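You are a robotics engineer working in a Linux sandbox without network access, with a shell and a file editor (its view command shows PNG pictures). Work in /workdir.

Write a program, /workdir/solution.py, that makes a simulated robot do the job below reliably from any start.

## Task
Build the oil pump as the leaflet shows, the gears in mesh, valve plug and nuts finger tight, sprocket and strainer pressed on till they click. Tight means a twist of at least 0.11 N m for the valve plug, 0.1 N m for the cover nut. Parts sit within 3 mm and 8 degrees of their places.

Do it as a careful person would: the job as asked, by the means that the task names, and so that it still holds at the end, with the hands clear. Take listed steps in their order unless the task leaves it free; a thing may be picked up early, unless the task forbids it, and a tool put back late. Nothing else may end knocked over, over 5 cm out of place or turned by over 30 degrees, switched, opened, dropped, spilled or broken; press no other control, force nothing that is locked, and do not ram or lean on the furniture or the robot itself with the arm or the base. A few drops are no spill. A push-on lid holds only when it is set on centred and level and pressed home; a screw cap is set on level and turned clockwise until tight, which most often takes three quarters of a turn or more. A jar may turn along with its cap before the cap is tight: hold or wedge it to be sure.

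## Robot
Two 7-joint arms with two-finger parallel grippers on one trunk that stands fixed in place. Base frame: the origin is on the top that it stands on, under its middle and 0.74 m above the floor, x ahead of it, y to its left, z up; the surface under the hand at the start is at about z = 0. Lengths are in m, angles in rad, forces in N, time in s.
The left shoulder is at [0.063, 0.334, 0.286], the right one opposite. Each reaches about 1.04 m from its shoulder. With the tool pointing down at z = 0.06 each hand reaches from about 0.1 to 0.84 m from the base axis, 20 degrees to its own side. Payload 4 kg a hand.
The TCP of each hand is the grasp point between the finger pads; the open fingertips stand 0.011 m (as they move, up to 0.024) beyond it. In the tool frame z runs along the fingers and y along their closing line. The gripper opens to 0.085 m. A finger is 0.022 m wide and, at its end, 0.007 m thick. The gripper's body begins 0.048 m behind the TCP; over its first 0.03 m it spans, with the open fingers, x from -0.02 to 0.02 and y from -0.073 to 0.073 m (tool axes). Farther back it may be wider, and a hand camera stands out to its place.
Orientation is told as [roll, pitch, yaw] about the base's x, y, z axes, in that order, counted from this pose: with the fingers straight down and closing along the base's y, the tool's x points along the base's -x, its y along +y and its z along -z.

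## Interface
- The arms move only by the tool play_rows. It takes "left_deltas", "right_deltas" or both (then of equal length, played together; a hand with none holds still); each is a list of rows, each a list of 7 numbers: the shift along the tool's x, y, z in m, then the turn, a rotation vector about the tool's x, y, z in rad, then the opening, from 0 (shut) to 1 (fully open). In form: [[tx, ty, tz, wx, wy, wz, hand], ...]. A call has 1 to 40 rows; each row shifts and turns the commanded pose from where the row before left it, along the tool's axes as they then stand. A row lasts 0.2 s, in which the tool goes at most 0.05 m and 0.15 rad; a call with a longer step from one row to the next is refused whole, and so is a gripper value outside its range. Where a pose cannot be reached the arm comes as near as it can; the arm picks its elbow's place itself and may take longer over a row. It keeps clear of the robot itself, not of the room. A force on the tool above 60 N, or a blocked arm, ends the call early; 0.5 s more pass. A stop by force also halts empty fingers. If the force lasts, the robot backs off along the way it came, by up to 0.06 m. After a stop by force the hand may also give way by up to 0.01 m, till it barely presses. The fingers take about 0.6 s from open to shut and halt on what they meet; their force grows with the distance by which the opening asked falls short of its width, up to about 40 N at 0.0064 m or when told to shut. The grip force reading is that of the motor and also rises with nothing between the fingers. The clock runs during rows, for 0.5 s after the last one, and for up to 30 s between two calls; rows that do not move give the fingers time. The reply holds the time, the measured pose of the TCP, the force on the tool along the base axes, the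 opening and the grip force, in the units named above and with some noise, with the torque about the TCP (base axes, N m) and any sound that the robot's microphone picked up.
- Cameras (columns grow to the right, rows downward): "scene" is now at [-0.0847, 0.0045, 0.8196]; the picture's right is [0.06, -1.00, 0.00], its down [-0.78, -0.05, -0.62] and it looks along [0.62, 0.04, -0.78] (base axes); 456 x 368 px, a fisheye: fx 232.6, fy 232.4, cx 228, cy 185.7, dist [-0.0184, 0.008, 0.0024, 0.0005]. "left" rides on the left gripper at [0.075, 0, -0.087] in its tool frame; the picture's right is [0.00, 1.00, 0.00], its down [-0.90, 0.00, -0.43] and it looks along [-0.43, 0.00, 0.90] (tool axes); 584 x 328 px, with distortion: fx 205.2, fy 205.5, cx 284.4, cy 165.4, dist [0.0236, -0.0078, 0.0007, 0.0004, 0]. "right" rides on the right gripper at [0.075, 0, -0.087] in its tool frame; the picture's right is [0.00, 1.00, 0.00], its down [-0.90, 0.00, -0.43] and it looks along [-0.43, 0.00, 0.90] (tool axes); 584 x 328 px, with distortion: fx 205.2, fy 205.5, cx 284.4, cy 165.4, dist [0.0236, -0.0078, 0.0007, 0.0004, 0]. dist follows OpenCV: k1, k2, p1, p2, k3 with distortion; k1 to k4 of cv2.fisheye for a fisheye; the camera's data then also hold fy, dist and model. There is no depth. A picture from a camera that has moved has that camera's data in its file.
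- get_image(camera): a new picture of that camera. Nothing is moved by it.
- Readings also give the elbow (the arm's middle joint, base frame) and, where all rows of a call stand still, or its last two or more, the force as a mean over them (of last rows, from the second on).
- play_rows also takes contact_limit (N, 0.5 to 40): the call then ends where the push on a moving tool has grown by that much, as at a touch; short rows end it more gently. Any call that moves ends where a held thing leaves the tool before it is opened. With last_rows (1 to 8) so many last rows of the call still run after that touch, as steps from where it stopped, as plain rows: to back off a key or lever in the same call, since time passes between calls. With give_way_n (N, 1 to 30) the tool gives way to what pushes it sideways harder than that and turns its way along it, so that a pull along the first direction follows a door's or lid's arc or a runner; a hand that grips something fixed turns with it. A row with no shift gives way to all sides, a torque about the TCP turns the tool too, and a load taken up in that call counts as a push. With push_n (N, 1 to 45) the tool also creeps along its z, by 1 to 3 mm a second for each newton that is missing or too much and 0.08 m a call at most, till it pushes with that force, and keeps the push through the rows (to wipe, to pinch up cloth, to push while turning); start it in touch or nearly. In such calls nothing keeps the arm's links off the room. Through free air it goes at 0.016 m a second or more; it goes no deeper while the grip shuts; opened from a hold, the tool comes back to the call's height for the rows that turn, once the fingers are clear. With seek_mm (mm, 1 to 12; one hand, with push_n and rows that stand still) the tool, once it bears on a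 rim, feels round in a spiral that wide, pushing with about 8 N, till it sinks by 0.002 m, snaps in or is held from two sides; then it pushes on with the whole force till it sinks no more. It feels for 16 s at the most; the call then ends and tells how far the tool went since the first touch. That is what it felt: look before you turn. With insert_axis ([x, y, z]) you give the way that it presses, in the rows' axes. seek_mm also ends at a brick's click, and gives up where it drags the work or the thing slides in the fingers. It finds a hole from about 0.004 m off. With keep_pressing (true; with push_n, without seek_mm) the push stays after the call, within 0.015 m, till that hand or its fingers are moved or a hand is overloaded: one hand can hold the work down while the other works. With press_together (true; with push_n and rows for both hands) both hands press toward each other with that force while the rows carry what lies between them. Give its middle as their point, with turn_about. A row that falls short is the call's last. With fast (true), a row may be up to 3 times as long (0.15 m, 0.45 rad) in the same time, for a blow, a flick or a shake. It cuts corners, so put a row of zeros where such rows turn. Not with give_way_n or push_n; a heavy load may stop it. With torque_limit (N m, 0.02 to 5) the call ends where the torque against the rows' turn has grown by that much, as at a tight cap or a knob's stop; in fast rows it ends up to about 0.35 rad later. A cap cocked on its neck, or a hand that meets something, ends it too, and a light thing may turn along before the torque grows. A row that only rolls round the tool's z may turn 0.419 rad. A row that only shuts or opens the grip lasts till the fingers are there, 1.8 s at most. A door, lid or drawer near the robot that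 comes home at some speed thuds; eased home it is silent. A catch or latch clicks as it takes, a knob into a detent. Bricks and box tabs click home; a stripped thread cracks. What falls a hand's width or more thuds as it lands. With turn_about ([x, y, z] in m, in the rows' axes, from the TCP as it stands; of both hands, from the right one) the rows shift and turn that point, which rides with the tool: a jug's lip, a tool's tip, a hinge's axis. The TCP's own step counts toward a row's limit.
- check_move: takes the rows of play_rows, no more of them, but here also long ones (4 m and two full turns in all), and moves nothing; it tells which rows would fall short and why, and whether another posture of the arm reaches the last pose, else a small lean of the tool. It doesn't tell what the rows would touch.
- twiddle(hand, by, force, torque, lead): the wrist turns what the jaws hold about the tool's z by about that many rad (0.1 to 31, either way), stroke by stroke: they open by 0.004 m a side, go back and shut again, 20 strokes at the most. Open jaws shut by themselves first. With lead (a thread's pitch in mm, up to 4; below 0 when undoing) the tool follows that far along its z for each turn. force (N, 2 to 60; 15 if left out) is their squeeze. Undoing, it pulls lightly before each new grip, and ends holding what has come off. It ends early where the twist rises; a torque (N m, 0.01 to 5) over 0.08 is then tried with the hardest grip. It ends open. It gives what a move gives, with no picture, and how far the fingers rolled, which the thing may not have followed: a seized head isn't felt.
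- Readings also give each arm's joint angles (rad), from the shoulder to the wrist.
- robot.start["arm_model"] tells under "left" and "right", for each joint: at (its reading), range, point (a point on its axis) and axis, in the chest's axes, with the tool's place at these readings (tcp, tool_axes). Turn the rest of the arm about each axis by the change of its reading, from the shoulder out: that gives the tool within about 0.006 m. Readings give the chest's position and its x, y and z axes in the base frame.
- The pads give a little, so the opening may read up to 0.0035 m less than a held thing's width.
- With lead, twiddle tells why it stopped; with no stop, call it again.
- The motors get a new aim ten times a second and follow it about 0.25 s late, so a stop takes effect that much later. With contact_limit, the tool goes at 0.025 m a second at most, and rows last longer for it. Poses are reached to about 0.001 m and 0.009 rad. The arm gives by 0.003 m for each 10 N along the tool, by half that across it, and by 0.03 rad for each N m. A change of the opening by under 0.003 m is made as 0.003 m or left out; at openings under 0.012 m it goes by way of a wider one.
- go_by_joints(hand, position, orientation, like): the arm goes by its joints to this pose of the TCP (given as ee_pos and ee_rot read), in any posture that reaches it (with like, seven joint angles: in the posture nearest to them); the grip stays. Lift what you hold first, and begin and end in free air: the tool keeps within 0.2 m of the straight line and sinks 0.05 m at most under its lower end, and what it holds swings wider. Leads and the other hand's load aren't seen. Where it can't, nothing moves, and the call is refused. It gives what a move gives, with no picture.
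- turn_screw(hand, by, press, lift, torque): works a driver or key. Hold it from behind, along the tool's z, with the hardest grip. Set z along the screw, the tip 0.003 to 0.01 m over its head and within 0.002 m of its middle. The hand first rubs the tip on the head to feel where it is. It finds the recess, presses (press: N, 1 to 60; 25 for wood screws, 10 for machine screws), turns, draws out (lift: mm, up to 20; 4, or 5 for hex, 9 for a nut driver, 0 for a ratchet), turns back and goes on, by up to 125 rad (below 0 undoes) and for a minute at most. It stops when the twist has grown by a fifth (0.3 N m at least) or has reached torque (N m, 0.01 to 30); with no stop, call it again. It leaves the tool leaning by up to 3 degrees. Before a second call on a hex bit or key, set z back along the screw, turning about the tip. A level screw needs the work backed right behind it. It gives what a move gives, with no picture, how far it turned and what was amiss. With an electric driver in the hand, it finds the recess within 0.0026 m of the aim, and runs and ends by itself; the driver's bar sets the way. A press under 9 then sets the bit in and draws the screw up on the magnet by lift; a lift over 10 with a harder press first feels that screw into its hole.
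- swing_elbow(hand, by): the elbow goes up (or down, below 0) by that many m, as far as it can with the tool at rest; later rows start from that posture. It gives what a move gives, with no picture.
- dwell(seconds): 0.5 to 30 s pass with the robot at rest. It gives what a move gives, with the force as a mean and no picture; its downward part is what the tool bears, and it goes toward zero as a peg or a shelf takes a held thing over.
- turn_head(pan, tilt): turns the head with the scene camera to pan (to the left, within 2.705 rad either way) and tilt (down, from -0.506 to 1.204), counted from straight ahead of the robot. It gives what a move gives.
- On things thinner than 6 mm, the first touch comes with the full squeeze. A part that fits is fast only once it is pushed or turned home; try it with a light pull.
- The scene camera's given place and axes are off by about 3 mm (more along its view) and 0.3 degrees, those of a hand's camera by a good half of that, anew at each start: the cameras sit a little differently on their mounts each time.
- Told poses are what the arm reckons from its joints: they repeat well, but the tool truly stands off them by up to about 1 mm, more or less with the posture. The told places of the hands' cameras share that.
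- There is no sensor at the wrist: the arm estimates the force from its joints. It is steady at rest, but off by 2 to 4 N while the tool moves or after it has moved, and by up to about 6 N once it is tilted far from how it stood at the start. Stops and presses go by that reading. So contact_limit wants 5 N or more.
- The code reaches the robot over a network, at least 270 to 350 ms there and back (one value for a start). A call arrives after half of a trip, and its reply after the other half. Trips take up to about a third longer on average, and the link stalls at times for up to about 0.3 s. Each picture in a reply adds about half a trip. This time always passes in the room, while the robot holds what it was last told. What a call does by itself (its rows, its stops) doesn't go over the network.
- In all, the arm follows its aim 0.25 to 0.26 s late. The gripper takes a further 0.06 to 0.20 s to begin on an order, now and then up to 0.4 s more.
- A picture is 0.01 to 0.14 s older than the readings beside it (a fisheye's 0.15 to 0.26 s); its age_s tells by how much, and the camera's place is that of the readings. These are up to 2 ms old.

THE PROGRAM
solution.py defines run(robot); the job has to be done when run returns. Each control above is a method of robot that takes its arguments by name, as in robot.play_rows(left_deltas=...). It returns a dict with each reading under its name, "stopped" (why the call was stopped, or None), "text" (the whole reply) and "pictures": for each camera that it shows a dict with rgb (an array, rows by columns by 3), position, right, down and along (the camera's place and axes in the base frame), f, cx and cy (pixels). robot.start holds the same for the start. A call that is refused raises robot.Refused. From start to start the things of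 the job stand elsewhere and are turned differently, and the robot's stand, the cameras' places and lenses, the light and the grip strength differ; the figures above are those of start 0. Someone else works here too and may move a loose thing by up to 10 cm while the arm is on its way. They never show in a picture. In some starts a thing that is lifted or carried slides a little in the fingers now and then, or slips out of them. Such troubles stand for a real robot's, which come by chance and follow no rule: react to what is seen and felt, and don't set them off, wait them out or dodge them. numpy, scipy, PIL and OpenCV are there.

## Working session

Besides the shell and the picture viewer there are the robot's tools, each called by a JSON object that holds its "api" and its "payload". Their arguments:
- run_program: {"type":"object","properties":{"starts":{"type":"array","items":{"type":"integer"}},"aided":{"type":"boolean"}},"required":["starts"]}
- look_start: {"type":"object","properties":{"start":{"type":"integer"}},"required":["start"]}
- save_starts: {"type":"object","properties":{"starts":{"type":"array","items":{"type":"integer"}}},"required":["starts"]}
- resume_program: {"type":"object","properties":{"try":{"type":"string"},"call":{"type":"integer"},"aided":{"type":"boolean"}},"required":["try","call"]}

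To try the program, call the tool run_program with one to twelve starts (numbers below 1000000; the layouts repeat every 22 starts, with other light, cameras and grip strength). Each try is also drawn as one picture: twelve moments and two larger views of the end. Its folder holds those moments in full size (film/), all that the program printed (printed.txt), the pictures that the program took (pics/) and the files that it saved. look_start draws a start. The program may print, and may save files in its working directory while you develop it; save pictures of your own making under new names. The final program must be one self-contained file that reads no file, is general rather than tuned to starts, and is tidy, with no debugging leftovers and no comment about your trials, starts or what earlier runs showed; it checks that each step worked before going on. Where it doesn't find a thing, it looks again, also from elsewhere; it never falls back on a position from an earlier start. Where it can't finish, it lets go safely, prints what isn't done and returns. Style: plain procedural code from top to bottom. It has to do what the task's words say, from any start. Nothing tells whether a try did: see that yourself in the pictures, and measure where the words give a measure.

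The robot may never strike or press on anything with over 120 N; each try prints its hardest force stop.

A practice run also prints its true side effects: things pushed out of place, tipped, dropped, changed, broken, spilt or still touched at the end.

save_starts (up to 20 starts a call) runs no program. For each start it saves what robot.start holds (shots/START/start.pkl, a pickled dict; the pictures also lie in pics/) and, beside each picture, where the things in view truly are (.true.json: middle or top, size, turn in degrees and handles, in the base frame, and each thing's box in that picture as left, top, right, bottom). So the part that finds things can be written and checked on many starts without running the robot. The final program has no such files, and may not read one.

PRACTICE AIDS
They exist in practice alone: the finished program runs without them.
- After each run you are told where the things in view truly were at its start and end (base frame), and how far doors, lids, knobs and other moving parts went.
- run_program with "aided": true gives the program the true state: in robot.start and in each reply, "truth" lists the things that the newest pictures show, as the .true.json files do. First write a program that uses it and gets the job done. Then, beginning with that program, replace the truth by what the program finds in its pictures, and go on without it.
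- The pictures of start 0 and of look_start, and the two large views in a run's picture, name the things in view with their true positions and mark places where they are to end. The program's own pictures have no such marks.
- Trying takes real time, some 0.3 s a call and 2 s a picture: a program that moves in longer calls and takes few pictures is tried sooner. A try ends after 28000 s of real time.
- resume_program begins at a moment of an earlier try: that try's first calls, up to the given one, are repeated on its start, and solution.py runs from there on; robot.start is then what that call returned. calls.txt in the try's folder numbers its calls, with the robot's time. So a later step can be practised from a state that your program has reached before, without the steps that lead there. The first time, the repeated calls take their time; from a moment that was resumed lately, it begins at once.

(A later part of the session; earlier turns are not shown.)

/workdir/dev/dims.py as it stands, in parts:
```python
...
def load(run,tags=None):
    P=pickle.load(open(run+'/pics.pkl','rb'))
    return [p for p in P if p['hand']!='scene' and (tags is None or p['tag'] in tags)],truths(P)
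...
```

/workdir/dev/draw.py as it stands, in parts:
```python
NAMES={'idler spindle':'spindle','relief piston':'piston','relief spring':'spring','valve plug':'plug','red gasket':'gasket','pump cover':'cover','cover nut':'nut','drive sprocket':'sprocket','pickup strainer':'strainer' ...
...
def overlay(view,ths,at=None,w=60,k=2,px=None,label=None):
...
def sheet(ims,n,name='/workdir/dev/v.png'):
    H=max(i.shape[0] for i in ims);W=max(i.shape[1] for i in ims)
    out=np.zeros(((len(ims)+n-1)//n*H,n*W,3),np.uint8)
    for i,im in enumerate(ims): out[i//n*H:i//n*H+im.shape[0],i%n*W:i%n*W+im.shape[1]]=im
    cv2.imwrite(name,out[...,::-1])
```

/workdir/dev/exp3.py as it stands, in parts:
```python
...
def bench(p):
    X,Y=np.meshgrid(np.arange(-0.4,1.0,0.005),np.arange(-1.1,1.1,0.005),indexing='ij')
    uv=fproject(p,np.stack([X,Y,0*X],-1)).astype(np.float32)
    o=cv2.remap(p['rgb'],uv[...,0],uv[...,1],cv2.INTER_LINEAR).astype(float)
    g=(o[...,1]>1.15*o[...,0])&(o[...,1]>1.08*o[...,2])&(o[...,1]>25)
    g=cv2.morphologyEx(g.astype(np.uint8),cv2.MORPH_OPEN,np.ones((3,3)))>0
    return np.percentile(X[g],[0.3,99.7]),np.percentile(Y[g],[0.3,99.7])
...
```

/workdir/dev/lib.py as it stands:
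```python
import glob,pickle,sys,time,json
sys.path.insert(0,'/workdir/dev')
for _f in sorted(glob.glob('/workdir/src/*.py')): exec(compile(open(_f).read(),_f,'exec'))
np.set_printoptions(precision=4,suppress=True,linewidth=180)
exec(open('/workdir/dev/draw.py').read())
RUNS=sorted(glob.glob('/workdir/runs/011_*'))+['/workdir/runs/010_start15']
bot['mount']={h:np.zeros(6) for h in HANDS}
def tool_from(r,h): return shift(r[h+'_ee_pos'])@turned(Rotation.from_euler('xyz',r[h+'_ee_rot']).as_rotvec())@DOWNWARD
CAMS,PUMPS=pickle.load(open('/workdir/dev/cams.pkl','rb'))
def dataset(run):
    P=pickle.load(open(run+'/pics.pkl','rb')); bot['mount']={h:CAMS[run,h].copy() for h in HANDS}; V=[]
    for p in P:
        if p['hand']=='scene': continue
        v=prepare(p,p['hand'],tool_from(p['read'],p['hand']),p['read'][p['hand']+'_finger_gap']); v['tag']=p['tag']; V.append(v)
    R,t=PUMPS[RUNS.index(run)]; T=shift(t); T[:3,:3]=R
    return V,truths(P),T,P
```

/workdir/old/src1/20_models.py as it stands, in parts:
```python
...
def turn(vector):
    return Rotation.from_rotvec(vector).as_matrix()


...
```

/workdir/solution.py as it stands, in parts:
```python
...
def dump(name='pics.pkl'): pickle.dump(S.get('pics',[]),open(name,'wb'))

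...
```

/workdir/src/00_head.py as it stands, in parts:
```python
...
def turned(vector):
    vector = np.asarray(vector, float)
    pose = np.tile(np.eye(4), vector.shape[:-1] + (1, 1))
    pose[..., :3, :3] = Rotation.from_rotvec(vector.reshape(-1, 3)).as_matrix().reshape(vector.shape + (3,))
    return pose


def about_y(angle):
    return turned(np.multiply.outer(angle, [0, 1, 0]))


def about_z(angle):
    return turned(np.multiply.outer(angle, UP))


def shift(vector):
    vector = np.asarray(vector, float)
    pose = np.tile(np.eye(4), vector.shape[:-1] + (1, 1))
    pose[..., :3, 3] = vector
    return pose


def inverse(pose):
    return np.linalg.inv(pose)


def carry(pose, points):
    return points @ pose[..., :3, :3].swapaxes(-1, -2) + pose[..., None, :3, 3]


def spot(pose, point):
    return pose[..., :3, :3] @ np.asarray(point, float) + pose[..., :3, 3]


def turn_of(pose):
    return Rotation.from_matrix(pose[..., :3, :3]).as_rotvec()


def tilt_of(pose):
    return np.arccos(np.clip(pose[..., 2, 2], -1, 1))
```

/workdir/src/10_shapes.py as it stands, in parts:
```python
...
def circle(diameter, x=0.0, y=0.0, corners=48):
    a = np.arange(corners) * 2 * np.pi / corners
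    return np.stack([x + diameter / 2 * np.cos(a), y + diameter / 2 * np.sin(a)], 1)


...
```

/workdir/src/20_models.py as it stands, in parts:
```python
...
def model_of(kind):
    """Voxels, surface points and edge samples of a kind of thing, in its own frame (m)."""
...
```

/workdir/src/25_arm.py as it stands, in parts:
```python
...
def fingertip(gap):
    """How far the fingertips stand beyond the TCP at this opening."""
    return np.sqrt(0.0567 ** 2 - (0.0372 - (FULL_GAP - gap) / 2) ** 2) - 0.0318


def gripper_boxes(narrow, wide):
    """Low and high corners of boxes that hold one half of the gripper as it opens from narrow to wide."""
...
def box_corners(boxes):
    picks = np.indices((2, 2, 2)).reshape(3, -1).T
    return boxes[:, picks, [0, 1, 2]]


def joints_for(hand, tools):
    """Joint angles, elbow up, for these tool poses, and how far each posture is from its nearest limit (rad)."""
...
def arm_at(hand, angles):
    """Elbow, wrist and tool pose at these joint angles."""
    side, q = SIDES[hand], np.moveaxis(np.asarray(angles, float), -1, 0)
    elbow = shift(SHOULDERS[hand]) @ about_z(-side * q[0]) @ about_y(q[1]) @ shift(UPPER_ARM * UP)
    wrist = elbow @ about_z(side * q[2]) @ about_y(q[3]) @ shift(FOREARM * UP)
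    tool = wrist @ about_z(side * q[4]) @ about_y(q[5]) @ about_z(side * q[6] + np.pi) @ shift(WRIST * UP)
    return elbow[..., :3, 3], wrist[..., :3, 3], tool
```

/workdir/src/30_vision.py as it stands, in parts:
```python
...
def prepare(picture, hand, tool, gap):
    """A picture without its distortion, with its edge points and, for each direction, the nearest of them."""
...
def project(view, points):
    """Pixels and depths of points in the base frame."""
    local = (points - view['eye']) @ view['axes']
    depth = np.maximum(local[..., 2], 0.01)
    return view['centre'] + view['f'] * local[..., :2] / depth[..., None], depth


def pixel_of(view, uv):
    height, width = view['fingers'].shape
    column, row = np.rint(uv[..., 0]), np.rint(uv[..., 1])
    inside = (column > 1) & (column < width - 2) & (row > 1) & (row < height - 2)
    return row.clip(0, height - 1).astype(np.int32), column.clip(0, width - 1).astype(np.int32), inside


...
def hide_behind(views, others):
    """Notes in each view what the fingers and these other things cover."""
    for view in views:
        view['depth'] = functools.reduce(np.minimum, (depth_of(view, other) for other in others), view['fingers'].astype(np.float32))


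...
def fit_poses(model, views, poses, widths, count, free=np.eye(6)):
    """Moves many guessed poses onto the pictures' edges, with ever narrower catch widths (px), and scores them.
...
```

View /workdir/dev/v.png

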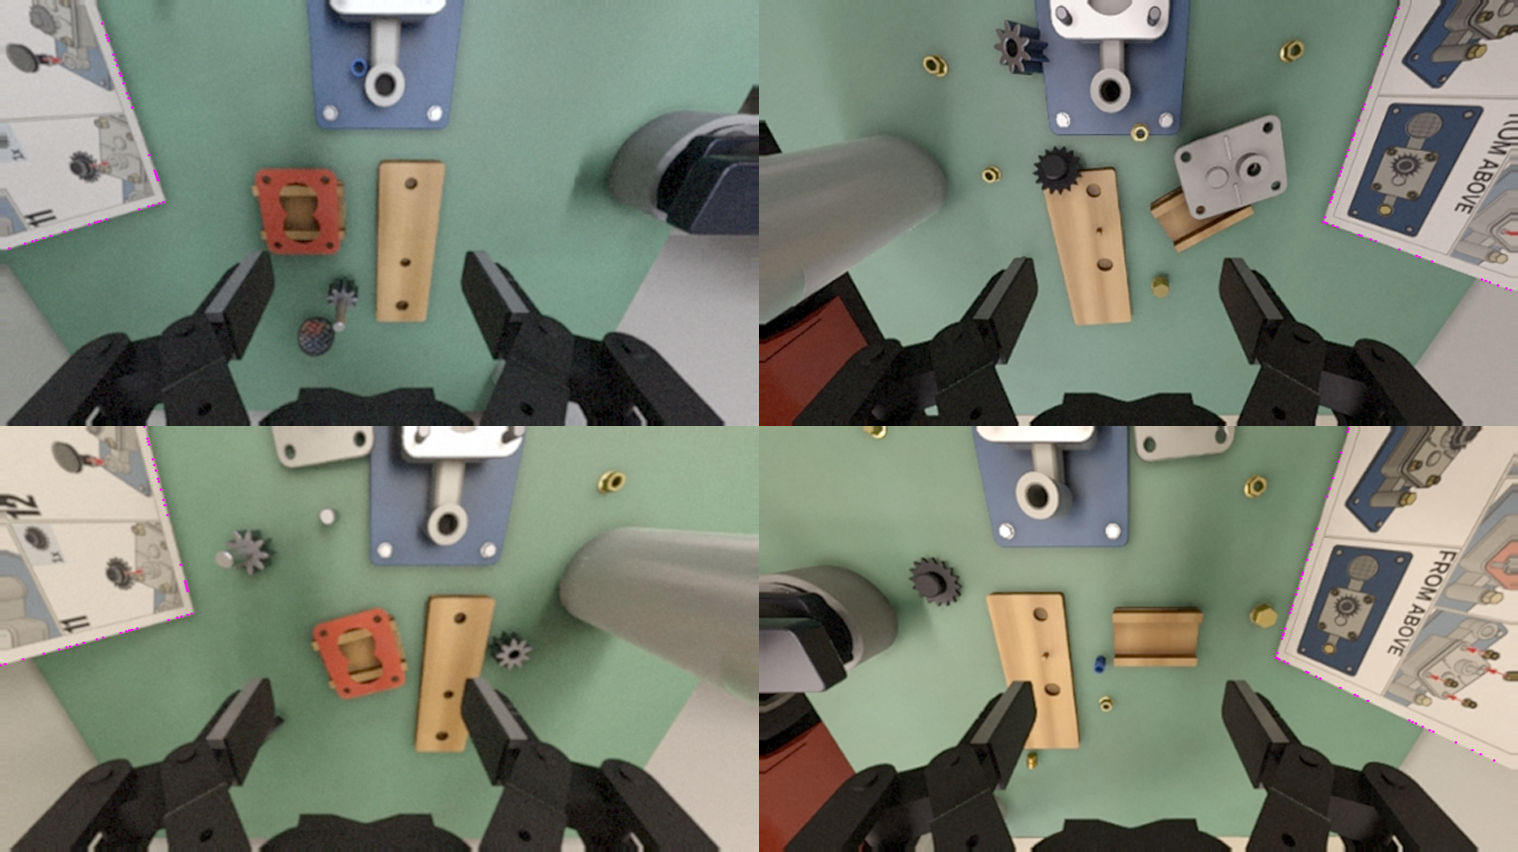

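```bash
cd /workdir && cat > src/40_motion.py <<'EOF'


# ---------------------------------------------------------------- room to move

def points_of(others, near, radius):
    """Surface points of these things and of the robot's own columns, within radius of a place."""
    columns = [np.c_[np.tile(circle(diameter, x, y, 24), (40, 1)) / 1000, np.repeat(np.arange(40) * 0.01, 24)]
               for diameter, x, y in ((110, 60, 330), (110, 60, -330), (120, -20, 0))]
    points = np.concatenate(columns + [carry(other['pose'], model_of(other['kind'])['hull']) for other in others])
    return np.r_[points[np.linalg.norm(points[:, :2] - near[:2], axis=1) < radius], [[0, 0, -1]]]


def room_to_points(tools, boxes, points):
    """For each tool pose, the gap between the gripper's boxes and the nearest of the points."""
    room = np.empty(len(tools))
    for k, back in enumerate(inverse(tools)):
        x, y, z = (back[:3, :3] @ points.T + back[:3, 3:]).astype(np.float32)
        close = (z < 0.045) & (np.abs(y) < 0.11) & (np.abs(x) < np.where(z < -0.06, 0.12, 0.04))
        local = np.stack([x[close], np.abs(y[close]), z[close]])
        room[k] = np.maximum(boxes[:, 0, :, None] - local, local - boxes[:, 1, :, None]).max(1).min(initial=0.02)
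    return room


def room_to_bench(tools, boxes):
    """For each tool pose, the gripper's height over the mat and its gap to the walls behind and left of the mat."""
    corners = box_corners(boxes).reshape(-1, 3)
    corners = carry(tools, np.r_[corners, corners * [1, -1, 1]])
    return corners[..., 2].min(-1), (bench['high'] - 0.02 - corners[..., :2]).min((-1, -2))


def arm_spare(hand, tools):
    """Joint angles for these tool poses, and how far the arm is from its limits and from the walls (below 0: no go)."""
    angles, spare = joints_for(hand, tools)
    elbow, wrist, _ = arm_at(hand, angles)
    wall = np.minimum(bench['high'] - 0.075 - elbow[..., :2], bench['high'] - 0.07 - wrist[..., :2]).min(-1)
    return angles, np.minimum(spare, 5 * wall)


def others_than(*left_out):
    return [thing for thing in things if not any(thing is out for out in left_out) and thing['pose'] is not None]


# ---------------------------------------------------------------- moves

class Stuck(Exception):
    """The job can't be taken further."""


def ask(control, **arguments):
    bot['reply'] = getattr(bot['robot'], control)(**arguments)
    return bot['reply']


def reading(hand, name):
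    return np.array(bot['reply'][f'{hand}_{name}'], float)


def tool_of(hand):
    return shift(reading(hand, 'ee_pos')) @ turned(Rotation.from_euler('xyz', reading(hand, 'ee_rot')).as_rotvec()) @ DOWNWARD


def picture(hand):
    taken = bot['robot'].get_image(camera=hand)['pictures'][hand]
    return prepare(taken, hand, tool_of(hand), float(reading(hand, 'finger_gap')))


def play(hand, rows, **options):
    """Plays rows of six numbers with the hand's present opening; tells whether they were stopped."""
    rows = np.c_[rows, np.full(len(rows), bot['opening'][hand])].tolist()
    return any(ask('play_rows', **{hand + '_deltas': rows[k:k + 40]}, **options)['stopped'] for k in range(0, len(rows), 40))


def glide(hand, goal, pace=0.025, **options):
    """Moves the tool to goal in a straight line; tells whether it was stopped."""
    step = inverse(tool_of(hand)) @ goal
    count = 1 + int(max(np.linalg.norm(step[:3, 3]) / pace, np.linalg.norm(turn_of(step)) / 0.1))
    share = np.linspace(0, 1, count + 1)[:, None]
    path = shift(share * step[:3, 3]) @ turned(share * turn_of(step))
    steps = inverse(path[:-1]) @ path[1:]
    return play(hand, np.c_[steps[:, :3, 3], turn_of(steps)], **options)


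def settle(hand, goal):
    """Glides to goal through free air, and takes out what the joints' friction leaves over."""
    for _ in range(3):
        glide(hand, goal)
        miss = inverse(tool_of(hand)) @ goal
        if np.linalg.norm(miss[:3, 3]) < 0.0004 and np.linalg.norm(turn_of(miss)) < 0.006:
            return


def set_gap(hand, gap):
    bot['opening'][hand] = float(np.clip(gap / FULL_GAP, 0, 1))
    play(hand, np.zeros((2, 6)))
    return float(reading(hand, 'finger_gap'))


def by_joints(hand, goal):
    ask('go_by_joints', hand=hand, position=goal[:3, 3].tolist(), like=joints_for(hand, goal)[0].tolist(),
        orientation=Rotation.from_matrix((goal @ DOWNWARD)[:3, :3]).as_euler('xyz').tolist())


def lowest(hand, tool):
    """Height of the lowest point of the gripper and of what it holds."""
    height = room_to_bench(tool, gripper_boxes(0, FULL_GAP)[:2])[0]
    held = bot['held'][hand]
    return height if held is None else min(height, carry(tool @ held['in_hand'], model_of(held['kind'])['hull'])[:, 2].min())


def route_room(hand, stops):
    """The least room that arm and gripper have when the joints go straight from one tool pose to the next."""
    angles = np.array([joints_for(hand, stop)[0] for stop in stops])
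    angles[0] = reading(hand, 'joint angles')
    path = np.concatenate([np.linspace(a, b, 2 + int(np.abs(b - a).max() / 0.08)) for a, b in zip(angles, angles[1:])])
    elbow, wrist, tools = arm_at(hand, path)
    boxes = gripper_boxes(0, FULL_GAP)
    points = points_of(others_than(bot['held'][hand]), np.zeros(2), 2)
    room = min(room_to_points(tools, boxes, points[points[:, 2] > 0.06]).min(), room_to_bench(tools, boxes)[1].min(),
               (bench['high'] - 0.06 - np.r_[elbow, wrist][:, :2]).min(), min(lowest(hand, tool) for tool in tools[::4]) - 0.08)
    return min(room, 10 * arm_spare(hand, np.array(stops[1:]))[1].min())


def park(hand):
    """Puts an arm away, high over its own shoulder."""
    if bot['parked'][hand]:
        return
    tool = tool_of(hand)
    if lowest(hand, tool) < 0.11:
        glide(hand, shift((0.11 - lowest(hand, tool)) * UP) @ tool)
    goal = arm_at(hand, [0.35 if hand == 'left' else 0, 0.03, 0, 0.6, 0, 1.6, 0])[2]
    if 0.2 > tool[2, 3] and route_room(hand, [tool, goal]) < 0.015:
        by_joints(hand, home_of(hand))
    by_joints(hand, goal)
    bot['parked'][hand] = True


def home_of(hand):
    """A tool pose in free air in front of the arm."""
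    return shift([0.33, SIDES[hand] * 0.15, 0.33]) @ about_z(-SIDES[hand] * 0.6) @ DOWNWARD


def travel(hand, goal):
    """Takes the tool to goal over the top of everything on the bench, while the other arm is put away."""
    park(HANDS[hand == 'left'])
    bot['parked'][hand] = False
    start = tool_of(hand)
    step = inverse(start) @ goal
    if np.linalg.norm(step[:3, 3]) < 0.03 and np.linalg.norm(turn_of(step)) < 0.15:
        glide(hand, goal)
        return
    routes = []
    for level in (0.105, 0.15, 0.28):
        ends = [shift(max(0, level - lowest(hand, end)) * UP) @ end for end in (start, goal)]
        routes += [ends, [ends[0], home_of(hand), ends[1]]]
    for route in sorted(routes, key=len):
        room = route_room(hand, route)
        if room > 0.015:
            break
    else:
        route = max(routes, key=lambda stops: route_room(hand, stops))
    if route[0][2, 3] > start[2, 3] + 0.003:
        glide(hand, route[0])
    for stop in route[1:]:
        by_joints(hand, stop)
    if route[-1][2, 3] > goal[2, 3] + 0.001:
        glide(hand, goal)
EOF
cat > src/50_grasp.py <<'EOF'


# ---------------------------------------------------------------- planning grips

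def every(degrees, first=0):
    return np.radians(np.arange(first, 360, degrees))


# Ways to hold a part (mm): the point on it between the pads, its width there, how far the fingertips reach past
# that point, the turns about the part's axis at which the pads bear, and a penalty.
HOLDS = {
    'spindle': [((0, 0, 39), 11.8, 5, every(15), 0)],
    'idler gear': [((0, 0, 19), 35.8, 5, every(20, 10), 0)],
    'drive gear': [((0, 0, 60), 11.8, 10, every(15), 0)],
    'piston': [((0, 0, 15), 13.8, 4, every(15), 0)],
    'spring': [((0, 0, 18), 12.6, 6, every(15), 0)],
    'plug': [((0, 0, 16), 18.5, 4.5, every(60), 0)],
    'gasket': [((0, 0, 1), 80, 4, every(180), 0)],
    'cover': [((0, 0, 5), 79.5, 3, every(180), 0)],
    'nut': [((0, 0, 6.5), 13, 3.5, every(60), 0)],
    'sprocket': [((0, 0, 14), 22, 5.5, every(15), 0)],
    'strainer': [((0, 0, 52.5), 47.8, 7, every(10), 0)],
}


def grip_styles(kind, leans):
    """Tool poses in the part's frame: for each hold, lean and place on the pads, one pose for each turn."""
    for point, width, past, spins, penalty in HOLDS[kind]:
        for lean in leans:
            for reach, across in [(past, 0)] + ([(3, 0), (3, 6), (3, -6)] if lean else []):
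                grips = (shift(np.array(point) / 1000) @ about_z(spins) @ about_y(lean) @ DOWNWARD
                         @ shift([across / 1000, 0, reach / 1000 - fingertip(width / 1000)]))
                yield dict(grips=grips, width=width / 1000, lean=lean, cost=penalty + 0.05 * (past - reach) + 0.05 * abs(across))


def price(hand, tools, room):
    """What it costs an arm to work at these tool poses with so much room; endless where it can't."""
    angles, spare = arm_spare(hand, tools)
    spare = np.minimum(spare, arm_spare(hand, shift(0.11 * UP) @ tools)[1])
    swing = 0 if bot['parked'][hand] else np.abs(angles - reading(hand, 'joint angles')).max(-1)
    cost = 0.0015 / np.maximum(room, 1e-4) + 0.03 / np.maximum(spare, 1e-3) + 0.08 * swing + 0.05 * angles[..., 6] ** 2
    return np.where((spare > 0.01) & (room > 0.0005), cost, np.inf)


def room_at(tools, narrow, wide, points):
    boxes = gripper_boxes(narrow, wide)
    height, wall = room_to_bench(tools, boxes)
    room = np.minimum(4 * (height - 0.0008), wall)
    room[room > 0] = np.minimum(room[room > 0], room_to_points(tools[room > 0], boxes, points))
    return room


def pick_options(thing, style, points):
    """Tool poses for one style of grip on a thing where it lies, with the opening to come in with and the room left."""
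    tools = thing['pose'] @ style['grips']
    gaps = np.minimum(style['width'] + np.array([0.014, 0.007]), FULL_GAP)
    rooms = np.array([room_at(tools, style['width'], gap, points) for gap in gaps])
    rooms[1] = np.minimum(rooms[1], 0.003)
    own = room_to_points(style['grips'][:1], gripper_boxes(style['width'] + 0.003, gaps[0]), model_of(thing['kind'])['hull'])
    return tools, gaps[rooms.argmax(0)], np.where((tools[:, 2, 2] < -0.45) & (own > -0.001), rooms.max(0), -1)


def plan_direct(thing, goal):
    """The cheapest grip by which one arm can both take a thing and bring it to goal, or None."""
    here = points_of(others_than(thing), thing['pose'][:3, 3], 0.25)
    there = points_of(others_than(thing), goal[:3, 3], 0.2)
    best = dict(cost=np.inf)
    for style in grip_styles(thing['kind'], np.arange(0.2, 0.8, 0.1) * [[1], [-1]] @ np.eye(6) if False else LEANS[thing['kind'] == 'strainer']):
        tools, gaps, rooms = pick_options(thing, style, here)
        if rooms.max() <= 0:
            continue
        ends = goal @ style['grips']
        end_rooms = room_at(shift(0.003 * UP) @ ends, style['width'], min(style['width'] + 0.008, FULL_GAP), there)
        for hand in HANDS:
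            placing = price(hand, ends, end_rooms)
            costs = price(hand, tools, rooms) + (placing if thing['kind'] == 'cover' else placing.min())
            costs += style['cost'] + 2 * abs(style['lean']) + 0.4 * bot['parked'][hand]
            k = costs.argmin()
            if costs[k] < best['cost']:
                best = dict(cost=costs[k], hand=hand, grip=style['grips'][k], gap=gaps[k], width=style['width'])
    return best if best['cost'] < np.inf else None
EOF
python - <<'EOF'
s=open('/workdir/src/50_grasp.py').read()
s=s.replace("np.arange(0.2, 0.8, 0.1) * [[1], [-1]] @ np.eye(6) if False else LEANS[thing['kind'] == 'strainer']","(0.3, -0.3, 0.45, -0.45, 0.6, -0.6) if thing['kind'] == 'strainer' else (0,)")
open('/workdir/src/50_grasp.py','w').write(s)
EOF
cat > dev/harness.py <<'EOF'


import sys, pickle, time, os
exec(open('/workdir/dev/draw.py').read())
np.set_printoptions(precision=4, suppress=True, linewidth=200)
SHOTS = []
def say(hand, tag):
    r = bot['reply']; txt = [l for l in r['text'].split('\n') if not l.startswith(('clock', 'left_', 'right_', 'chest', 'head'))]
    print('  %-9s t%.0f' % (tag, r['clock']), hand[0], (reading(hand, 'ee_pos') * 1e3).round(1).tolist(), 'F', r[hand + '_wrist_force'], 'Tz', r[hand + '_wrist_torque'][2], 'gap', r[hand + '_finger_gap'], r['stopped'] or '', ' '.join(txt)[:330])
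def snap(view, ths, at, label, w=60):
    SHOTS.append(overlay(view, ths, at, w=w, px=400, label=label)); sheet(SHOTS[-16:], 4, 'shots.png')
def begin(robot):
    sys.stdout = open('log.txt', 'w', buffering=1)
    bot.update(robot=robot, reply=robot.start, mount={h: np.zeros(6) for h in HANDS}, held={h: None for h in HANDS},
               parked={h: False for h in HANDS}, opening={h: 1.0 for h in HANDS})
def keep(name):
    pickle.dump(({k: v for k, v in bot.items() if k not in ('robot', 'reply')}, bench, things), open(name + '.pkl', 'wb'))
    print('KEPT', name, 'clock', bot['reply']['clock'])
def restore(path):
    b, be, th = pickle.load(open(path, 'rb')); bot.update(b); bench.update(be); things[:] = th
def seed(run):
    bot['mount'], w = pickle.load(open('/workdir/dev/seed_%s.pkl' % run, 'rb')); things[:] = w
    y = things[0]['pose'][1, 3]; bench.update(high=np.array([things[0]['pose'][0, 3] + 0.46, y + 0.6]))
def part(kind, n=0): return [t for t in things if t['kind'] == kind][n]
def truth_of(name):
    r = bot['robot'].get_image(camera='scene'); return [(t['centre'], t['yaw'], t['tilt']) for t in r.get('truth') or [] if NAMES.get(t['name'], t['name']) == name]
FLAT = np.eye(6)[[0, 1, 5]]
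def take(thing, goal):
    plan = plan_direct(thing, goal); hand = plan['hand']; m = model_of(thing['kind'])
    print(thing['kind'], hand, 'cost %.2f gap %.3f' % (plan['cost'], plan['gap']))
    tool = thing['pose'] @ plan['grip']; hover = shift(0.1 * UP) @ tool
    travel(hand, hover); set_gap(hand, 0.085); views = [picture(hand)]
    glide(hand, hover @ shift([0, 0.06, 0])); views.append(picture(hand))
    glide(hand, hover); glide(hand, tool @ shift([0, 0, -0.04])); views.append(picture(hand))
    hide_behind(views, others_than(thing))
    p, s = fit_poses(m, views, thing['pose'][None], [3, 2, 2, 1.5, 1, 1, 1], 400, FLAT if tilt_of(thing['pose']) < 0.06 else np.eye(6))
    print('  refit', s.round(2), ((p[0] - thing['pose'])[:3, 3] * 1e3).round(1), 'tilt %.3f' % tilt_of(p[0])); thing['pose'] = p[0]
    tool = thing['pose'] @ plan['grip']; set_gap(hand, plan['gap'])
    settle(hand, tool @ shift([0, 0, -0.02])); glide(hand, tool, contact_limit=8); say(hand, 'down')
    set_gap(hand, 0 if thing['kind'] != 'gasket' else 0.078); say(hand, 'shut'); thing['in_hand'] = inverse(tool_of(hand)) @ thing['pose']; thing['width'] = plan['width']
    bot['held'][hand] = thing; glide(hand, shift(0.05 * UP) @ tool_of(hand)); say(hand, 'lifted')
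    return hand
def aim(hand, thing, goal, above, spins):
    """goal in pump frame"""
    pump = part('pump'); m = model_of(thing['kind'])
    goals = goal @ about_z(spins); tools = pump['pose'] @ goals @ inverse(thing['in_hand'])
    there = points_of(others_than(thing), tools[0][:3, 3], 0.2)
    k = price(hand, tools, room_at(shift(0.003 * UP) @ tools, thing['width'], min(thing['width'] + 0.008, 0.085), there)).argmin()
    travel(hand, shift((above + 0.008) * UP) @ tools[k]); v = picture(hand); thing['pose'] = v['tool'] @ thing['in_hand']
    hide_behind([v], others_than(pump))
    pp, s = fit_poses(model_of('pump'), [v], pump['pose'][None], [2, 1.5, 1, 1, 0.7, 0.7], 1200, FLAT)
    print('  pump', s.round(2), ((pp[0] - pump['pose'])[:3, 3] * 1e3).round(2), turn_of(inverse(pump['pose']) @ pp[0])[2].round(4))
    hide_behind([v], [])
    for free in (np.eye(6), np.eye(6)[[0, 1, 2, 5]], FLAT):
        p, s = fit_poses(m, [v], thing['pose'][None], [3, 2, 1.5, 1, 1, 0.7, 0.7], 400, free)
        d = inverse(v['tool']) @ p[0]
        print('  inhand', len(free), s.round(2), 'mid', (spot(d, m['middle']) * 1e3).round(2), 'was', (spot(thing['in_hand'], m['middle']) * 1e3).round(2), turn_of(d @ inverse(thing['in_hand'])).round(3))
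    thing['in_hand'] = d
    snap(v, [dict(kind='pump', pose=pp[0]), dict(kind=thing['kind'], pose=p[0])], spot(p[0], m['middle']), thing['kind'] + ' held', 90 if m['size'] > 0.1 else 55)
    return pp[0] @ goals[k]
def depth(hand, thing, goal): return ((inverse(goal) @ tool_of(hand) @ thing['in_hand'])[:3, 3] * 1e3).round(1).tolist()
def leave(hand, thing, goal):
    set_gap(hand, thing['width'] + 0.007); bot['held'][hand] = None; thing['pose'] = goal
    glide(hand, shift(0.05 * UP) @ tool_of(hand)); set_gap(hand, 0.06); r = bot['robot'].get_image(camera=hand)
    v = prepare(r['pictures'][hand], hand, tool_of(hand), 0.06); snap(v, [thing], spot(goal, model_of(thing['kind'])['middle']), thing['kind'] + ' left')
    print('  truth', [(t['centre'], t['yaw'], t['tilt']) for t in r.get('truth') or [] if NAMES.get(t['name'], t['name']) == thing['kind']], 'goal', spot(goal, model_of(thing['kind'])['middle']))
EOF
cat > dev/mkseed.py <<'EOF'
exec(open('/workdir/dev/lib.py').read())
def guesses(m,c,tilt):
    spins=np.arange(0,2*np.pi/m['fold']-0.01,0.25 if m['fold']>2 else 0.15) if m['fold']<48 else [0]
    A=[np.eye(4)] if tilt<1.5 else [about_z(a)@about_y(np.radians(tilt))@about_z(-a) for a in np.arange(0,6.28,0.3)]
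    return np.array([shift(c)@a@about_z(s)@shift(-m['middle']) for a in A for s in spins])
for run in RUNS:
    V,T,pump,P=dataset(run); W=[dict(kind='pump',pose=pump)]
    for t in T:
        m=model_of(t['kind']); c=np.array(t['centre'])
        if t['kind']=='leaflet': W.append(dict(kind='leaflet',pose=shift(c)@about_z(np.radians(t['yaw']+90))@shift([-0.021,0,0])@about_y(-1.047))); continue
        if t['kind']=='valve block': c[2]=0.006
        vs=sorted([v for v in V if pixel_of(v,project(v,c)[0])[2] and v['fingers'][pixel_of(v,project(v,c)[0])[:2]]>1],key=lambda v:np.linalg.norm(v['eye']-c))[:5]
        hide_behind(vs,W[:1]); flat=t['tilt']<1.5
        G,s=fit_poses(m,vs,guesses(m,c,t['tilt']),[3,2,1.5,1.5],90,np.eye(6)[[0,1,5]] if flat else np.eye(6)); G=G[np.argsort(-s)[:6]]
        G,s=fit_poses(m,vs,G,[1.5,1,1,1],300,np.eye(6)[[0,1,5]] if flat else np.eye(6)); W.append(dict(kind=t['kind'],pose=G[s.argmax()],score=s.max()))
    pickle.dump((bot['mount'],W),open('/workdir/dev/seed_%s.pkl'%run.split('start')[1],'wb'))
    print(run[-8:],' '.join('%s %.2f'%(w['kind'][:5],w['score']) for w in W if 'score' in w))
EOF
time python dev/mkseed.py
cat > dev/p1.py <<'EOF'
def seat(x, y, z): return shift([x / 1e3, y / 1e3, z / 1e3])
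def run(robot):
    begin(robot); seed(5); pump = part('pump'); park('right'); park('left')
    th = part('spindle'); g = seat(AXLE, 0, 16.5); hand = take(th, pump['pose'] @ g); keep('s1')
    goal = aim(hand, th, g, 0.036, every(15)); tool = goal @ inverse(th['in_hand'])
    settle(hand, shift(0.016 * UP) @ tool); print(depth(hand, th, goal)); keep('s2')
    glide(hand, shift(-0.002 * UP) @ tool, contact_limit=7); say(hand, 'insert'); print(depth(hand, th, goal))
    leave(hand, th, goal); keep('s3')
    th = part('idler gear'); g = seat(AXLE, 0, 28.5); hand = take(th, pump['pose'] @ g); keep('i1')
    goal = aim(hand, th, g, 0.034, every(15)); tool = goal @ inverse(th['in_hand'])
    settle(hand, shift(0.037 * UP) @ tool); print(depth(hand, th, goal)); keep('i2')
    glide(hand, shift(0.011 * UP) @ tool, contact_limit=7); say(hand, 'insert'); print(depth(hand, th, goal))
    leave(hand, th, goal); keep('i3')
    th = part('drive gear'); g = seat(-AXLE, 0, 17); hand = take(th, pump['pose'] @ g); keep('d1')
EOF
cat > dev/mk.sh <<'EOF'
cd /workdir; cat src/*.py dev/harness.py dev/$1.py > solution.py
EOF
sh dev/mk.sh p1
```

```text
1_start0 spind 0.61 idler 0.46 drive 0.43 sprin 0.49 gaske 0.70 cover 0.54 plug 0.48 nut 0.51 nut 0.52 sproc 0.45 strai 0.56 gear  0.78 rest 0.33 rest 0.38 nut 0.56 nut 0.56 valve 0.71 pisto 0.60
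1_start1 spind 0.44 drive 0.38 sprin 0.46 gaske 0.58 cover 0.45 plug 0.49 nut 0.44 nut 0.50 sproc 0.44 strai 0.50 gear  0.54 rest 0.27 idler 0.39 nut 0.43 rest 0.64 nut 0.50 valve 0.72 pisto 0.49
_start14 spind 0.57 idler 0.52 drive 0.47 pisto 0.51 sprin 0.56 gaske 0.65 cover 0.59 plug 0.54 nut 0.47 nut 0.47 nut 0.46 nut 0.50 sproc 0.45 strai 0.66 gear  0.80 rest 0.33 rest 0.46 valve 0.78
1_start2 spind 0.59 idler 0.53 drive 0.50 gaske 0.59 cover 0.54 sproc 0.31 strai 0.42 gear  0.65 rest 0.26 pisto 0.57 nut 0.42 rest 0.50 valve 0.64 sprin 0.46 plug 0.46 nut 0.36 nut 0.35 nut 0.41
_start20 idler 0.39 drive 0.47 pisto 0.45 sprin 0.45 gaske 0.57 cover 0.66 plug 0.54 nut 0.50 nut 0.49 sproc 0.46 strai 0.46 gear  0.73 rest 0.31 spind 0.64 rest 0.48 nut 0.52 valve 0.78 nut 0.39
1_start5 idler 0.50 drive 0.39 pisto 0.64 gaske 0.68 cover 0.59 nut 0.51 nut 0.43 nut 0.53 nut 0.49 sproc 0.47 strai 0.53 gear  0.77 rest 0.37 spind 0.63 rest 0.52 sprin 0.50 valve 0.79 plug 0.57
1_start6 idler 0.43 drive 0.41 sprin 0.47 gaske 0.70 cover 0.63 nut 0.47 nut 0.42 nut 0.40 strai 0.54 gear  0.82 rest 0.35 spind 0.69 rest 0.39 valve 0.69 plug 0.50 pisto 0.58 nut 0.42 sproc 0.39
1_start7 idler 0.41 drive 0.40 pisto 0.57 sprin 0.39 gaske 0.67 cover 0.56 plug 0.51 nut 0.51 nut 0.53 sproc 0.42 strai 0.46 spind 0.64 gear  0.58 rest 0.29 nut 0.51 nut 0.47 rest 0.49 valve 0.66
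1_start8 spind 0.34 idler 0.47 drive 0.33 pisto 0.59 sprin 0.45 gaske 0.62 cover 0.53 plug 0.59 nut 0.41 nut 0.52 sproc 0.48 strai 0.36 gear  0.75 rest 0.29 nut 0.50 nut 0.52 rest 0.53 valve 0.84
1_start9 spind 0.57 idler 0.51 drive 0.50 pisto 0.66 sprin 0.52 gaske 0.69 cover 0.54 nut 0.49 nut 0.47 nut 0.51 nut 0.50 sproc 0.45 strai 0.56 gear  0.79 rest 0.35 plug 0.55 rest 0.61 valve 0.77
_start15 spind 0.41 idler 0.41 drive 0.46 pisto 0.48 gaske 0.65 cover 0.52 plug 0.17 nut 0.49 nut 0.52 sproc 0.38 strai 0.50 gear  0.63 rest 0.32 rest 0.55 sprin 0.54 nut 0.42 nut 0.46 valve 0.72
real	0m21.372s
user	0m21.869s
sys	0m0.454s
```

{"api": "run_program", "payload": {"starts": [5], "aided": true}}

```text
start 5: the program crashed; ended at 56 s after 27 calls; force stops 0; side effects: none; picture: runs/013_start5/film.png
truly, at the start (base frame, m): idler gear middle [0.338, 0.186, 0.012], turned -84.0 degrees; drive gear middle [0.414, -0.119, 0.037], turned 151.0 degrees; relief piston middle [0.484, -0.401, 0.012], turned 55.0 degrees; red gasket middle [0.428, 0.073, 0.017], turned -120.0 degrees; pump cover middle [0.444, -0.267, 0.011], turned 112.0 degrees; cover nut middle [0.285, -0.322, 0.005], turned 84.0 degrees; cover nut middle [0.533, -0.343, 0.005], turned 131.0 degrees; cover nut middle [0.277, -0.396, 0.017], turned -49.0 degrees; cover nut middle [0.362, -0.277, 0.005], turned -173.0 degrees; drive sprocket middle [0.317, -0.531, 0.013], turned -59.0 degrees; pickup strainer middle [0.136, -0.076, 0.016], turned 83.0 degrees; cover rest middle [0.379, -0.377, 0.008], turned -90.0 degrees; leaflet middle [0.63, -0.081, 0.133], turned -90.0 degrees; valve block middle [0.263, -0.464, 0.012], turned -94.0 degrees; gasket rest middle [0.428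, 0.073, 0.008], turned -120.0 degrees; gear block middle [0.257, 0.103, 0.008], turned -90.0 degrees
truly, at the end (base frame, m): idler spindle middle [0.287, -0.178, 0.039], turned -1.0 degrees; idler gear middle [0.338, 0.186, 0.012], turned -84.0 degrees; drive gear middle [0.414, -0.119, 0.037], turned 151.0 degrees; red gasket middle [0.428, 0.073, 0.017], turned -120.0 degrees; pump cover middle [0.444, -0.267, 0.011], turned 112.0 degrees; cover nut middle [0.285, -0.322, 0.005], turned 84.0 degrees; cover nut middle [0.277, -0.396, 0.017], turned -49.0 degrees; cover nut middle [0.362, -0.277, 0.005], turned -173.0 degrees; drive sprocket middle [0.317, -0.531, 0.013], turned -59.0 degrees; pickup strainer middle [0.136, -0.076, 0.016], turned 83.0 degrees; cover rest middle [0.379, -0.377, 0.008], turned -90.0 degrees; gear block middle [0.257, 0.103, 0.008], turned -90.0 degrees; gasket rest middle [0.428, 0.073, 0.008], turned -120.0 degrees; valve block middle [0.263, -0.464, 0.012], turned -94.0 degrees; leaflet middle [0.63, -0.081, 0.133], turned -90.0 degrees
Traceback (most recent call last):
  File "solution.py", line 771, in run
    th = part('idler gear'); g = seat(AXLE, 0, 28.5); hand = take(th, pump['pose'] @ g); keep('i1')
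                                                             ~~~~^^^^^^^^^^^^^^^^^^^^^^
  File "solution.py", line 725, in take
    plan = plan_direct(thing, goal); hand = plan['hand']; m = model_of(thing['kind'])
                                            ~~~~^^^^^^^^
TypeError: 'NoneType' object is not subscriptable
```

```bash
cd /workdir && cat runs/013_start5/log.txt; tail -8 runs/013_start5/calls.txt | cut -c1-150
```

```text
spindle left cost 2.97 gap 0.026
  refit [0.57] [1.2 1.2 0. ] tilt 0.000
  down      t36 l [97.3, -23.2, 59.2] F [0.6, 0.5, 0.8] Tz 0.07 gap 0.0257  left joints allow a turn about the tool's z of: [3.665, -1.92]
  shut      t38 l [97.2, -23.1, 59.5] F [0.4, 0.3, 0.9] Tz 0.07 gap 0.0119  left joints allow a turn about the tool's z of: [3.665, -1.92]
  lifted    t39 l [96.9, -22.9, 110.4] F [0.9, -0.8, 0.6] Tz -0.12 gap 0.0119  left joints allow a turn about the tool's z of: [6.283, -1.92]
KEPT s1 clock 39.4
  pump [0.51] [0.61 0.58 0.  ] 0.0002
  inhand 6 [0.58] mid [-1.02 -0.18 34.7 ] was [-0.57  0.42 36.5 ] [-0.034 -0.024  0.059]
  inhand 4 [0.47] mid [-2.68  0.26 37.24] was [-0.57  0.42 36.5 ] [0.    0.    0.049]
  inhand 3 [0.47] mid [-2.29  0.36 36.51] was [-0.57  0.42 36.5 ] [0.    0.    0.018]
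[-0.2, -0.2, 15.9]
KEPT s2 clock 48.8
  insert    t50 l [288.8, -176.6, 75.5] F [0.2, 0.9, 3.7] Tz 0.14 gap 0.0119  left joints allow a turn about the tool's z of: [4.887, -2.618]
[-0.5, -0.1, 0.1]
  truth [([0.287, -0.178, 0.039], -1.0, 0)] goal [ 0.2869 -0.1768  0.0389]
KEPT s3 clock 55.0
20 46.2 s get_image
21 47.7 s play_rows
22 48.8 s play_rows
23 50.4 s play_rows
24 51.8 s play_rows
25 53.3 s play_rows
26 55.0 s play_rows
27 55.3 s get_image
```

View /workdir/runs/013_start5/shots.png

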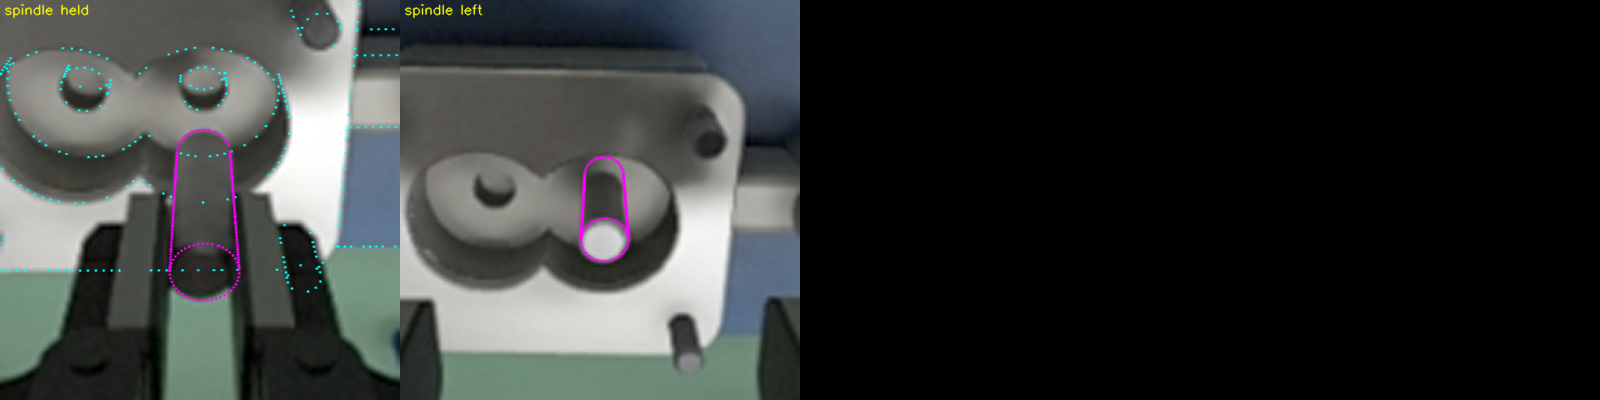

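```bash
cd /workdir && cat >> dev/harness.py <<'EOF'
def seat(x, y, z): return shift([x / 1e3, y / 1e3, z / 1e3])
def put(kind, g, entry, stop, spins=every(15), n=0, limit=7, release=True):
    """entry: height above g at which it first meets something; stop: height above g at which to let go"""
    pump = part('pump'); th = part(kind, n); hand = take(th, shift(max(stop, 0) * UP) @ pump['pose'] @ g); keep(kind[:4] + '1')
    goal = aim(hand, th, g, max(entry, 0.0), spins); tool = goal @ inverse(th['in_hand'])
    settle(hand, shift((entry + 0.003) * UP) @ tool); print(depth(hand, th, goal)); bot['goal'] = goal; bot['hand'] = hand; keep(kind[:4] + '2')
    glide(hand, shift(stop * UP) @ tool, contact_limit=limit); say(hand, 'insert'); print(depth(hand, th, goal))
    if depth(hand, th, goal)[2] > stop * 1e3 + 4 and release:
        play(hand, np.zeros((3, 6)), push_n=8, seek_mm=4); say(hand, 'seek'); print(depth(hand, th, goal))
    if release: leave(hand, th, goal); keep(kind[:4] + '3')
    return hand, th, goal
def recheck(hand, th):
    v = picture(hand); hide_behind([v], []); m = model_of(th['kind'])
    G = th['pose'] @ about_z(np.arange(0, 6.28 / m['fold'], 0.1)); p, s = fit_poses(m, [v], G, [2, 1.5, 1, 1], 400, FLAT); th['pose'] = p[s.argmax()]
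    snap(v, [th], spot(th['pose'], m['middle']), 'recheck %.2f' % s.max())
EOF
cat > dev/p1.py <<'EOF'
def run(robot):
    begin(robot); restore('/workdir/runs/013_start5/s3.pkl'); pump = part('pump')
    hand, th, goal = put('idler gear', seat(AXLE, 0, 28.5), 0.034, 0.011); recheck(hand, th)
    yaw = turn_of(inverse(pump['pose']) @ th['pose'])[2]
    put('drive gear', seat(-AXLE, 0, 17) @ about_z(-yaw), 0.025, -0.002, every(40))
    put('piston', seat(VALVE, 0, 15), 0.052, 0.043)
    put('spring', seat(VALVE, 0, 35), 0.032, 0.022)
    hand, th, goal = put('plug', seat(VALVE, 0, 58.5), 0.009, -0.001, release=False); keep('plug3')
EOF
sh dev/mk.sh p1
```

```text
(no output)
```

{"api": "resume_program", "payload": {"try": "013_start5", "call": 27, "aided": true}}

```text
start 5: the program crashed; ended at 244 s after 112 calls; force stops 0; side effects: none; picture: runs/014_start5/film.png
truly, at the start (base frame, m): idler gear middle [0.338, 0.186, 0.012], turned -84.0 degrees; drive gear middle [0.414, -0.119, 0.037], turned 151.0 degrees; relief piston middle [0.484, -0.401, 0.012], turned 55.0 degrees; red gasket middle [0.428, 0.073, 0.017], turned -120.0 degrees; pump cover middle [0.444, -0.267, 0.011], turned 112.0 degrees; cover nut middle [0.285, -0.322, 0.005], turned 84.0 degrees; cover nut middle [0.533, -0.343, 0.005], turned 131.0 degrees; cover nut middle [0.277, -0.396, 0.017], turned -49.0 degrees; cover nut middle [0.362, -0.277, 0.005], turned -173.0 degrees; drive sprocket middle [0.317, -0.531, 0.013], turned -59.0 degrees; pickup strainer middle [0.136, -0.076, 0.016], turned 83.0 degrees; cover rest middle [0.379, -0.377, 0.008], turned -90.0 degrees; leaflet middle [0.63, -0.081, 0.133], turned -90.0 degrees; valve block middle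 [0.263, -0.464, 0.012], turned -94.0 degrees; gasket rest middle [0.428, 0.073, 0.008], turned -120.0 degrees; gear block middle [0.257, 0.103, 0.008], turned -90.0 degrees
truly, at the end (base frame, m): idler spindle middle [0.287, -0.178, 0.039], turned -1.0 degrees; idler gear middle [0.407, 0.222, 0.012], turned -87.0 degrees; drive gear middle [0.287, -0.146, 0.054], turned 132.0 degrees; relief spring middle [0.287, -0.245, 0.045], turned -139.0 degrees; red gasket middle [0.428, 0.073, 0.017], turned -120.0 degrees; pump cover middle [0.444, -0.267, 0.011], turned 112.0 degrees; cover nut middle [0.285, -0.322, 0.005], turned 84.0 degrees; cover nut middle [0.277, -0.396, 0.017], turned -49.0 degrees; cover nut middle [0.362, -0.277, 0.005], turned -173.0 degrees; drive sprocket middle [0.317, -0.531, 0.013], turned -59.0 degrees; pickup strainer middle [0.136, -0.076, 0.016], turned 83.0 degrees; cover rest middle [0.379, -0.377, 0.008], turned -90.0 degrees; valve block middle [0.263, -0.464, 0.012], turned -94.0 degrees; gear block middle [0.257, 0.103, 0.008], turned -90.0 degrees; gasket rest middle [0.428, 0.073, 0.008], turned -120.0 degrees; leaflet middle [0.63, -0.081, 0.133], turned -90.0 degrees
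Traceback (most recent call last):
  File "solution.py", line 785, in run
    hand, th, goal = put('plug', seat(VALVE, 0, 58.5), 0.009, -0.001, release=False); keep('plug3')
                     ~~~^^^^^^^^^^^^^^^^^^^^^^^^^^^^^^^^^^^^^^^^^^^^^^^^^^^^^^^^^^^^
  File "solution.py", line 766, in put
    pump = part('pump'); th = part(kind, n); hand = take(th, shift(max(stop, 0) * UP) @ pump['pose'] @ g); keep(kind[:4] + '1')
                                                    ~~~~^^^^^^^^^^^^^^^^^^^^^^^^^^^^^^^^^^^^^^^^^^^^^^^^^
  File "solution.py", line 725, in take
    plan = plan_direct(thing, goal); hand = plan['hand']; m = model_of(thing['kind'])
                                            ~~~~^^^^^^^^
TypeError: 'NoneType' object is not subscriptable
```

```bash
cd /workdir && sed -i "s/if not l.startswith(('clock', 'left_', 'right_', 'chest', 'head'))/if not l.startswith(('clock', 'left_', 'right_', 'chest', 'head')) and 'joints allow' not in l/" dev/harness.py; sed 's/[a-z]* joints allow.*//' runs/014_start5/log.txt | grep -v "inhand [64]"
```

```text
idler gear left cost 0.77 gap 0.050
  refit [0.39] [ 0.3  0.6 -0. ] tilt 0.000
  down      t75 l [336.8, 187.4, 37.3] F [0.2, -0.6, 0.6] Tz 0.01 gap 0.0502  
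  shut      t77 l [336.8, 187.3, 37.5] F [0.2, -0.8, 0.5] Tz 0.02 gap 0.0  
  lifted    t78 l [337.3, 187.6, 87.7] F [0.6, -0.5, 0.6] Tz -0.01 gap 0.0  
KEPT idle1 clock 78.4
  pump [0.48] [-0.44  0.33  0.  ] -0.0002
  inhand 3 [0.1] mid [ 0.73 -0.35 25.5 ] was [ 0.9  -0.09 25.5 ] [-0.     0.     0.083]
[0.2, 0.1, 37.4]
KEPT idle2 clock 88.4
  insert    t90 l [285.5, -177.1, 84.8] F [-0.6, -0.4, 1.9] Tz 0.06 gap 0.0 stopped in row 2 (left hand): the force on the tool changed by as much as was asked; the commanded pose now lies on the row's line, as far along as the tool got 
[0.4, 0.1, 18.8]
  seek      t108 l [282.7, -176.3, 85.3] F [2.1, -0.4, 8.1] Tz -0.04 gap 0.0  
[0.0, -2.4, 19.3]
  truth [([0.407, 0.222, 0.012], -87.0, 0)] goal [ 0.2858 -0.1775  0.0405]
KEPT idle3 clock 113.0
drive gear left cost 0.36 gap 0.026
  refit [0.5] [0.1 0.5 0. ] tilt 0.000
  down      t130 l [413.6, -118.4, 74.9] F [-0.5, 0.5, -0.3] Tz 0.15 gap 0.0257  
  shut      t132 l [413.8, -118.5, 75.3] F [0.0, 0.6, 0.1] Tz 0.0 gap 0.0119  
  lifted    t133 l [413.3, -118.1, 125.6] F [-0.1, 0.3, -1.9] Tz -0.01 gap 0.0119  
KEPT driv1 clock 132.9
  pump [0.51] [-0.17  0.57  0.  ] 0.0012
  inhand 3 [0.39] mid [ 1.12  0.42 38.3 ] was [ 0.25 -0.47 38.3 ] [0.    0.    0.003]
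[-0.3, 0.0, 27.8]
KEPT driv2 clock 141.4
  insert    t143 l [286.9, -145.3, 92.1] F [2.5, -1.1, 2.0] Tz -0.02 gap 0.0119  
[0.3, -0.3, 0.1]
  truth [([0.287, -0.146, 0.054], 132.0, 0)] goal [ 0.2865 -0.146   0.0537]
KEPT driv3 clock 147.9
piston right cost 1.38 gap 0.028
  refit [0.74] [-0.6 -0.4 -0. ] tilt 0.000
  down      t170 r [483.5, -401.0, 35.8] F [0.1, 0.4, 1.6] Tz 0.08 gap 0.0277  
  shut      t172 r [483.5, -401.0, 36.1] F [0.0, 0.5, 1.7] Tz 0.07 gap 0.0139  
  lifted    t173 r [483.0, -401.5, 86.1] F [-0.6, -0.3, -0.1] Tz 0.14 gap 0.0139  
KEPT pist1 clock 173.4
  pump [0.57] [ 0.2  -1.49  0.  ] 0.001
  inhand 3 [0.35] mid [ 1.04  0.47 24.11] was [-0.06  0.62 24.1 ] [ 0.002 -0.001 -0.331]
[0.1, 0.1, 55.1]
KEPT pist2 clock 187.7
  insert    t189 r [287.9, -244.5, 94.6] F [-1.3, 1.4, 0.3] Tz 0.13 gap 0.0139  
[-0.5, -0.1, 43.0]
  truth [] goal [ 0.2866 -0.2454  0.0275]
KEPT pist3 clock 193.7
spring left cost 0.86 gap 0.027
  refit [0.61] [0.  1.1 0. ] tilt 0.000
  down      t222 l [178.8, -249.7, 37.1] F [0.8, -0.3, 0.9] Tz 0.02 gap 0.0271  
  shut      t223 l [178.8, -249.6, 37.4] F [0.6, -0.5, 1.0] Tz 0.01 gap 0.0125  
  lifted    t225 l [179.4, -249.1, 87.1] F [-0.4, 0.3, 0.7] Tz -0.08 gap 0.0125  
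KEPT spri1 clock 224.7
  pump [0.47] [-1.14  1.09  0.  ] -0.0009
  inhand 3 [0.26] mid [ 1.34  1.1  25.41] was [-0.5  -0.27 25.4 ] [ 0.    -0.001  0.213]
[0.8, 0.0, 35.2]
KEPT spri2 clock 237.1
  insert    t238 l [286.5, -243.3, 95.0] F [-0.1, -1.5, 1.0] Tz 0.14 gap 0.0119  
[-0.2, -0.2, 22.6]
  truth [([0.287, -0.245, 0.045], -139.0, 0)] goal [ 0.2851 -0.2428  0.047 ]
KEPT spri3 clock 243.0
```

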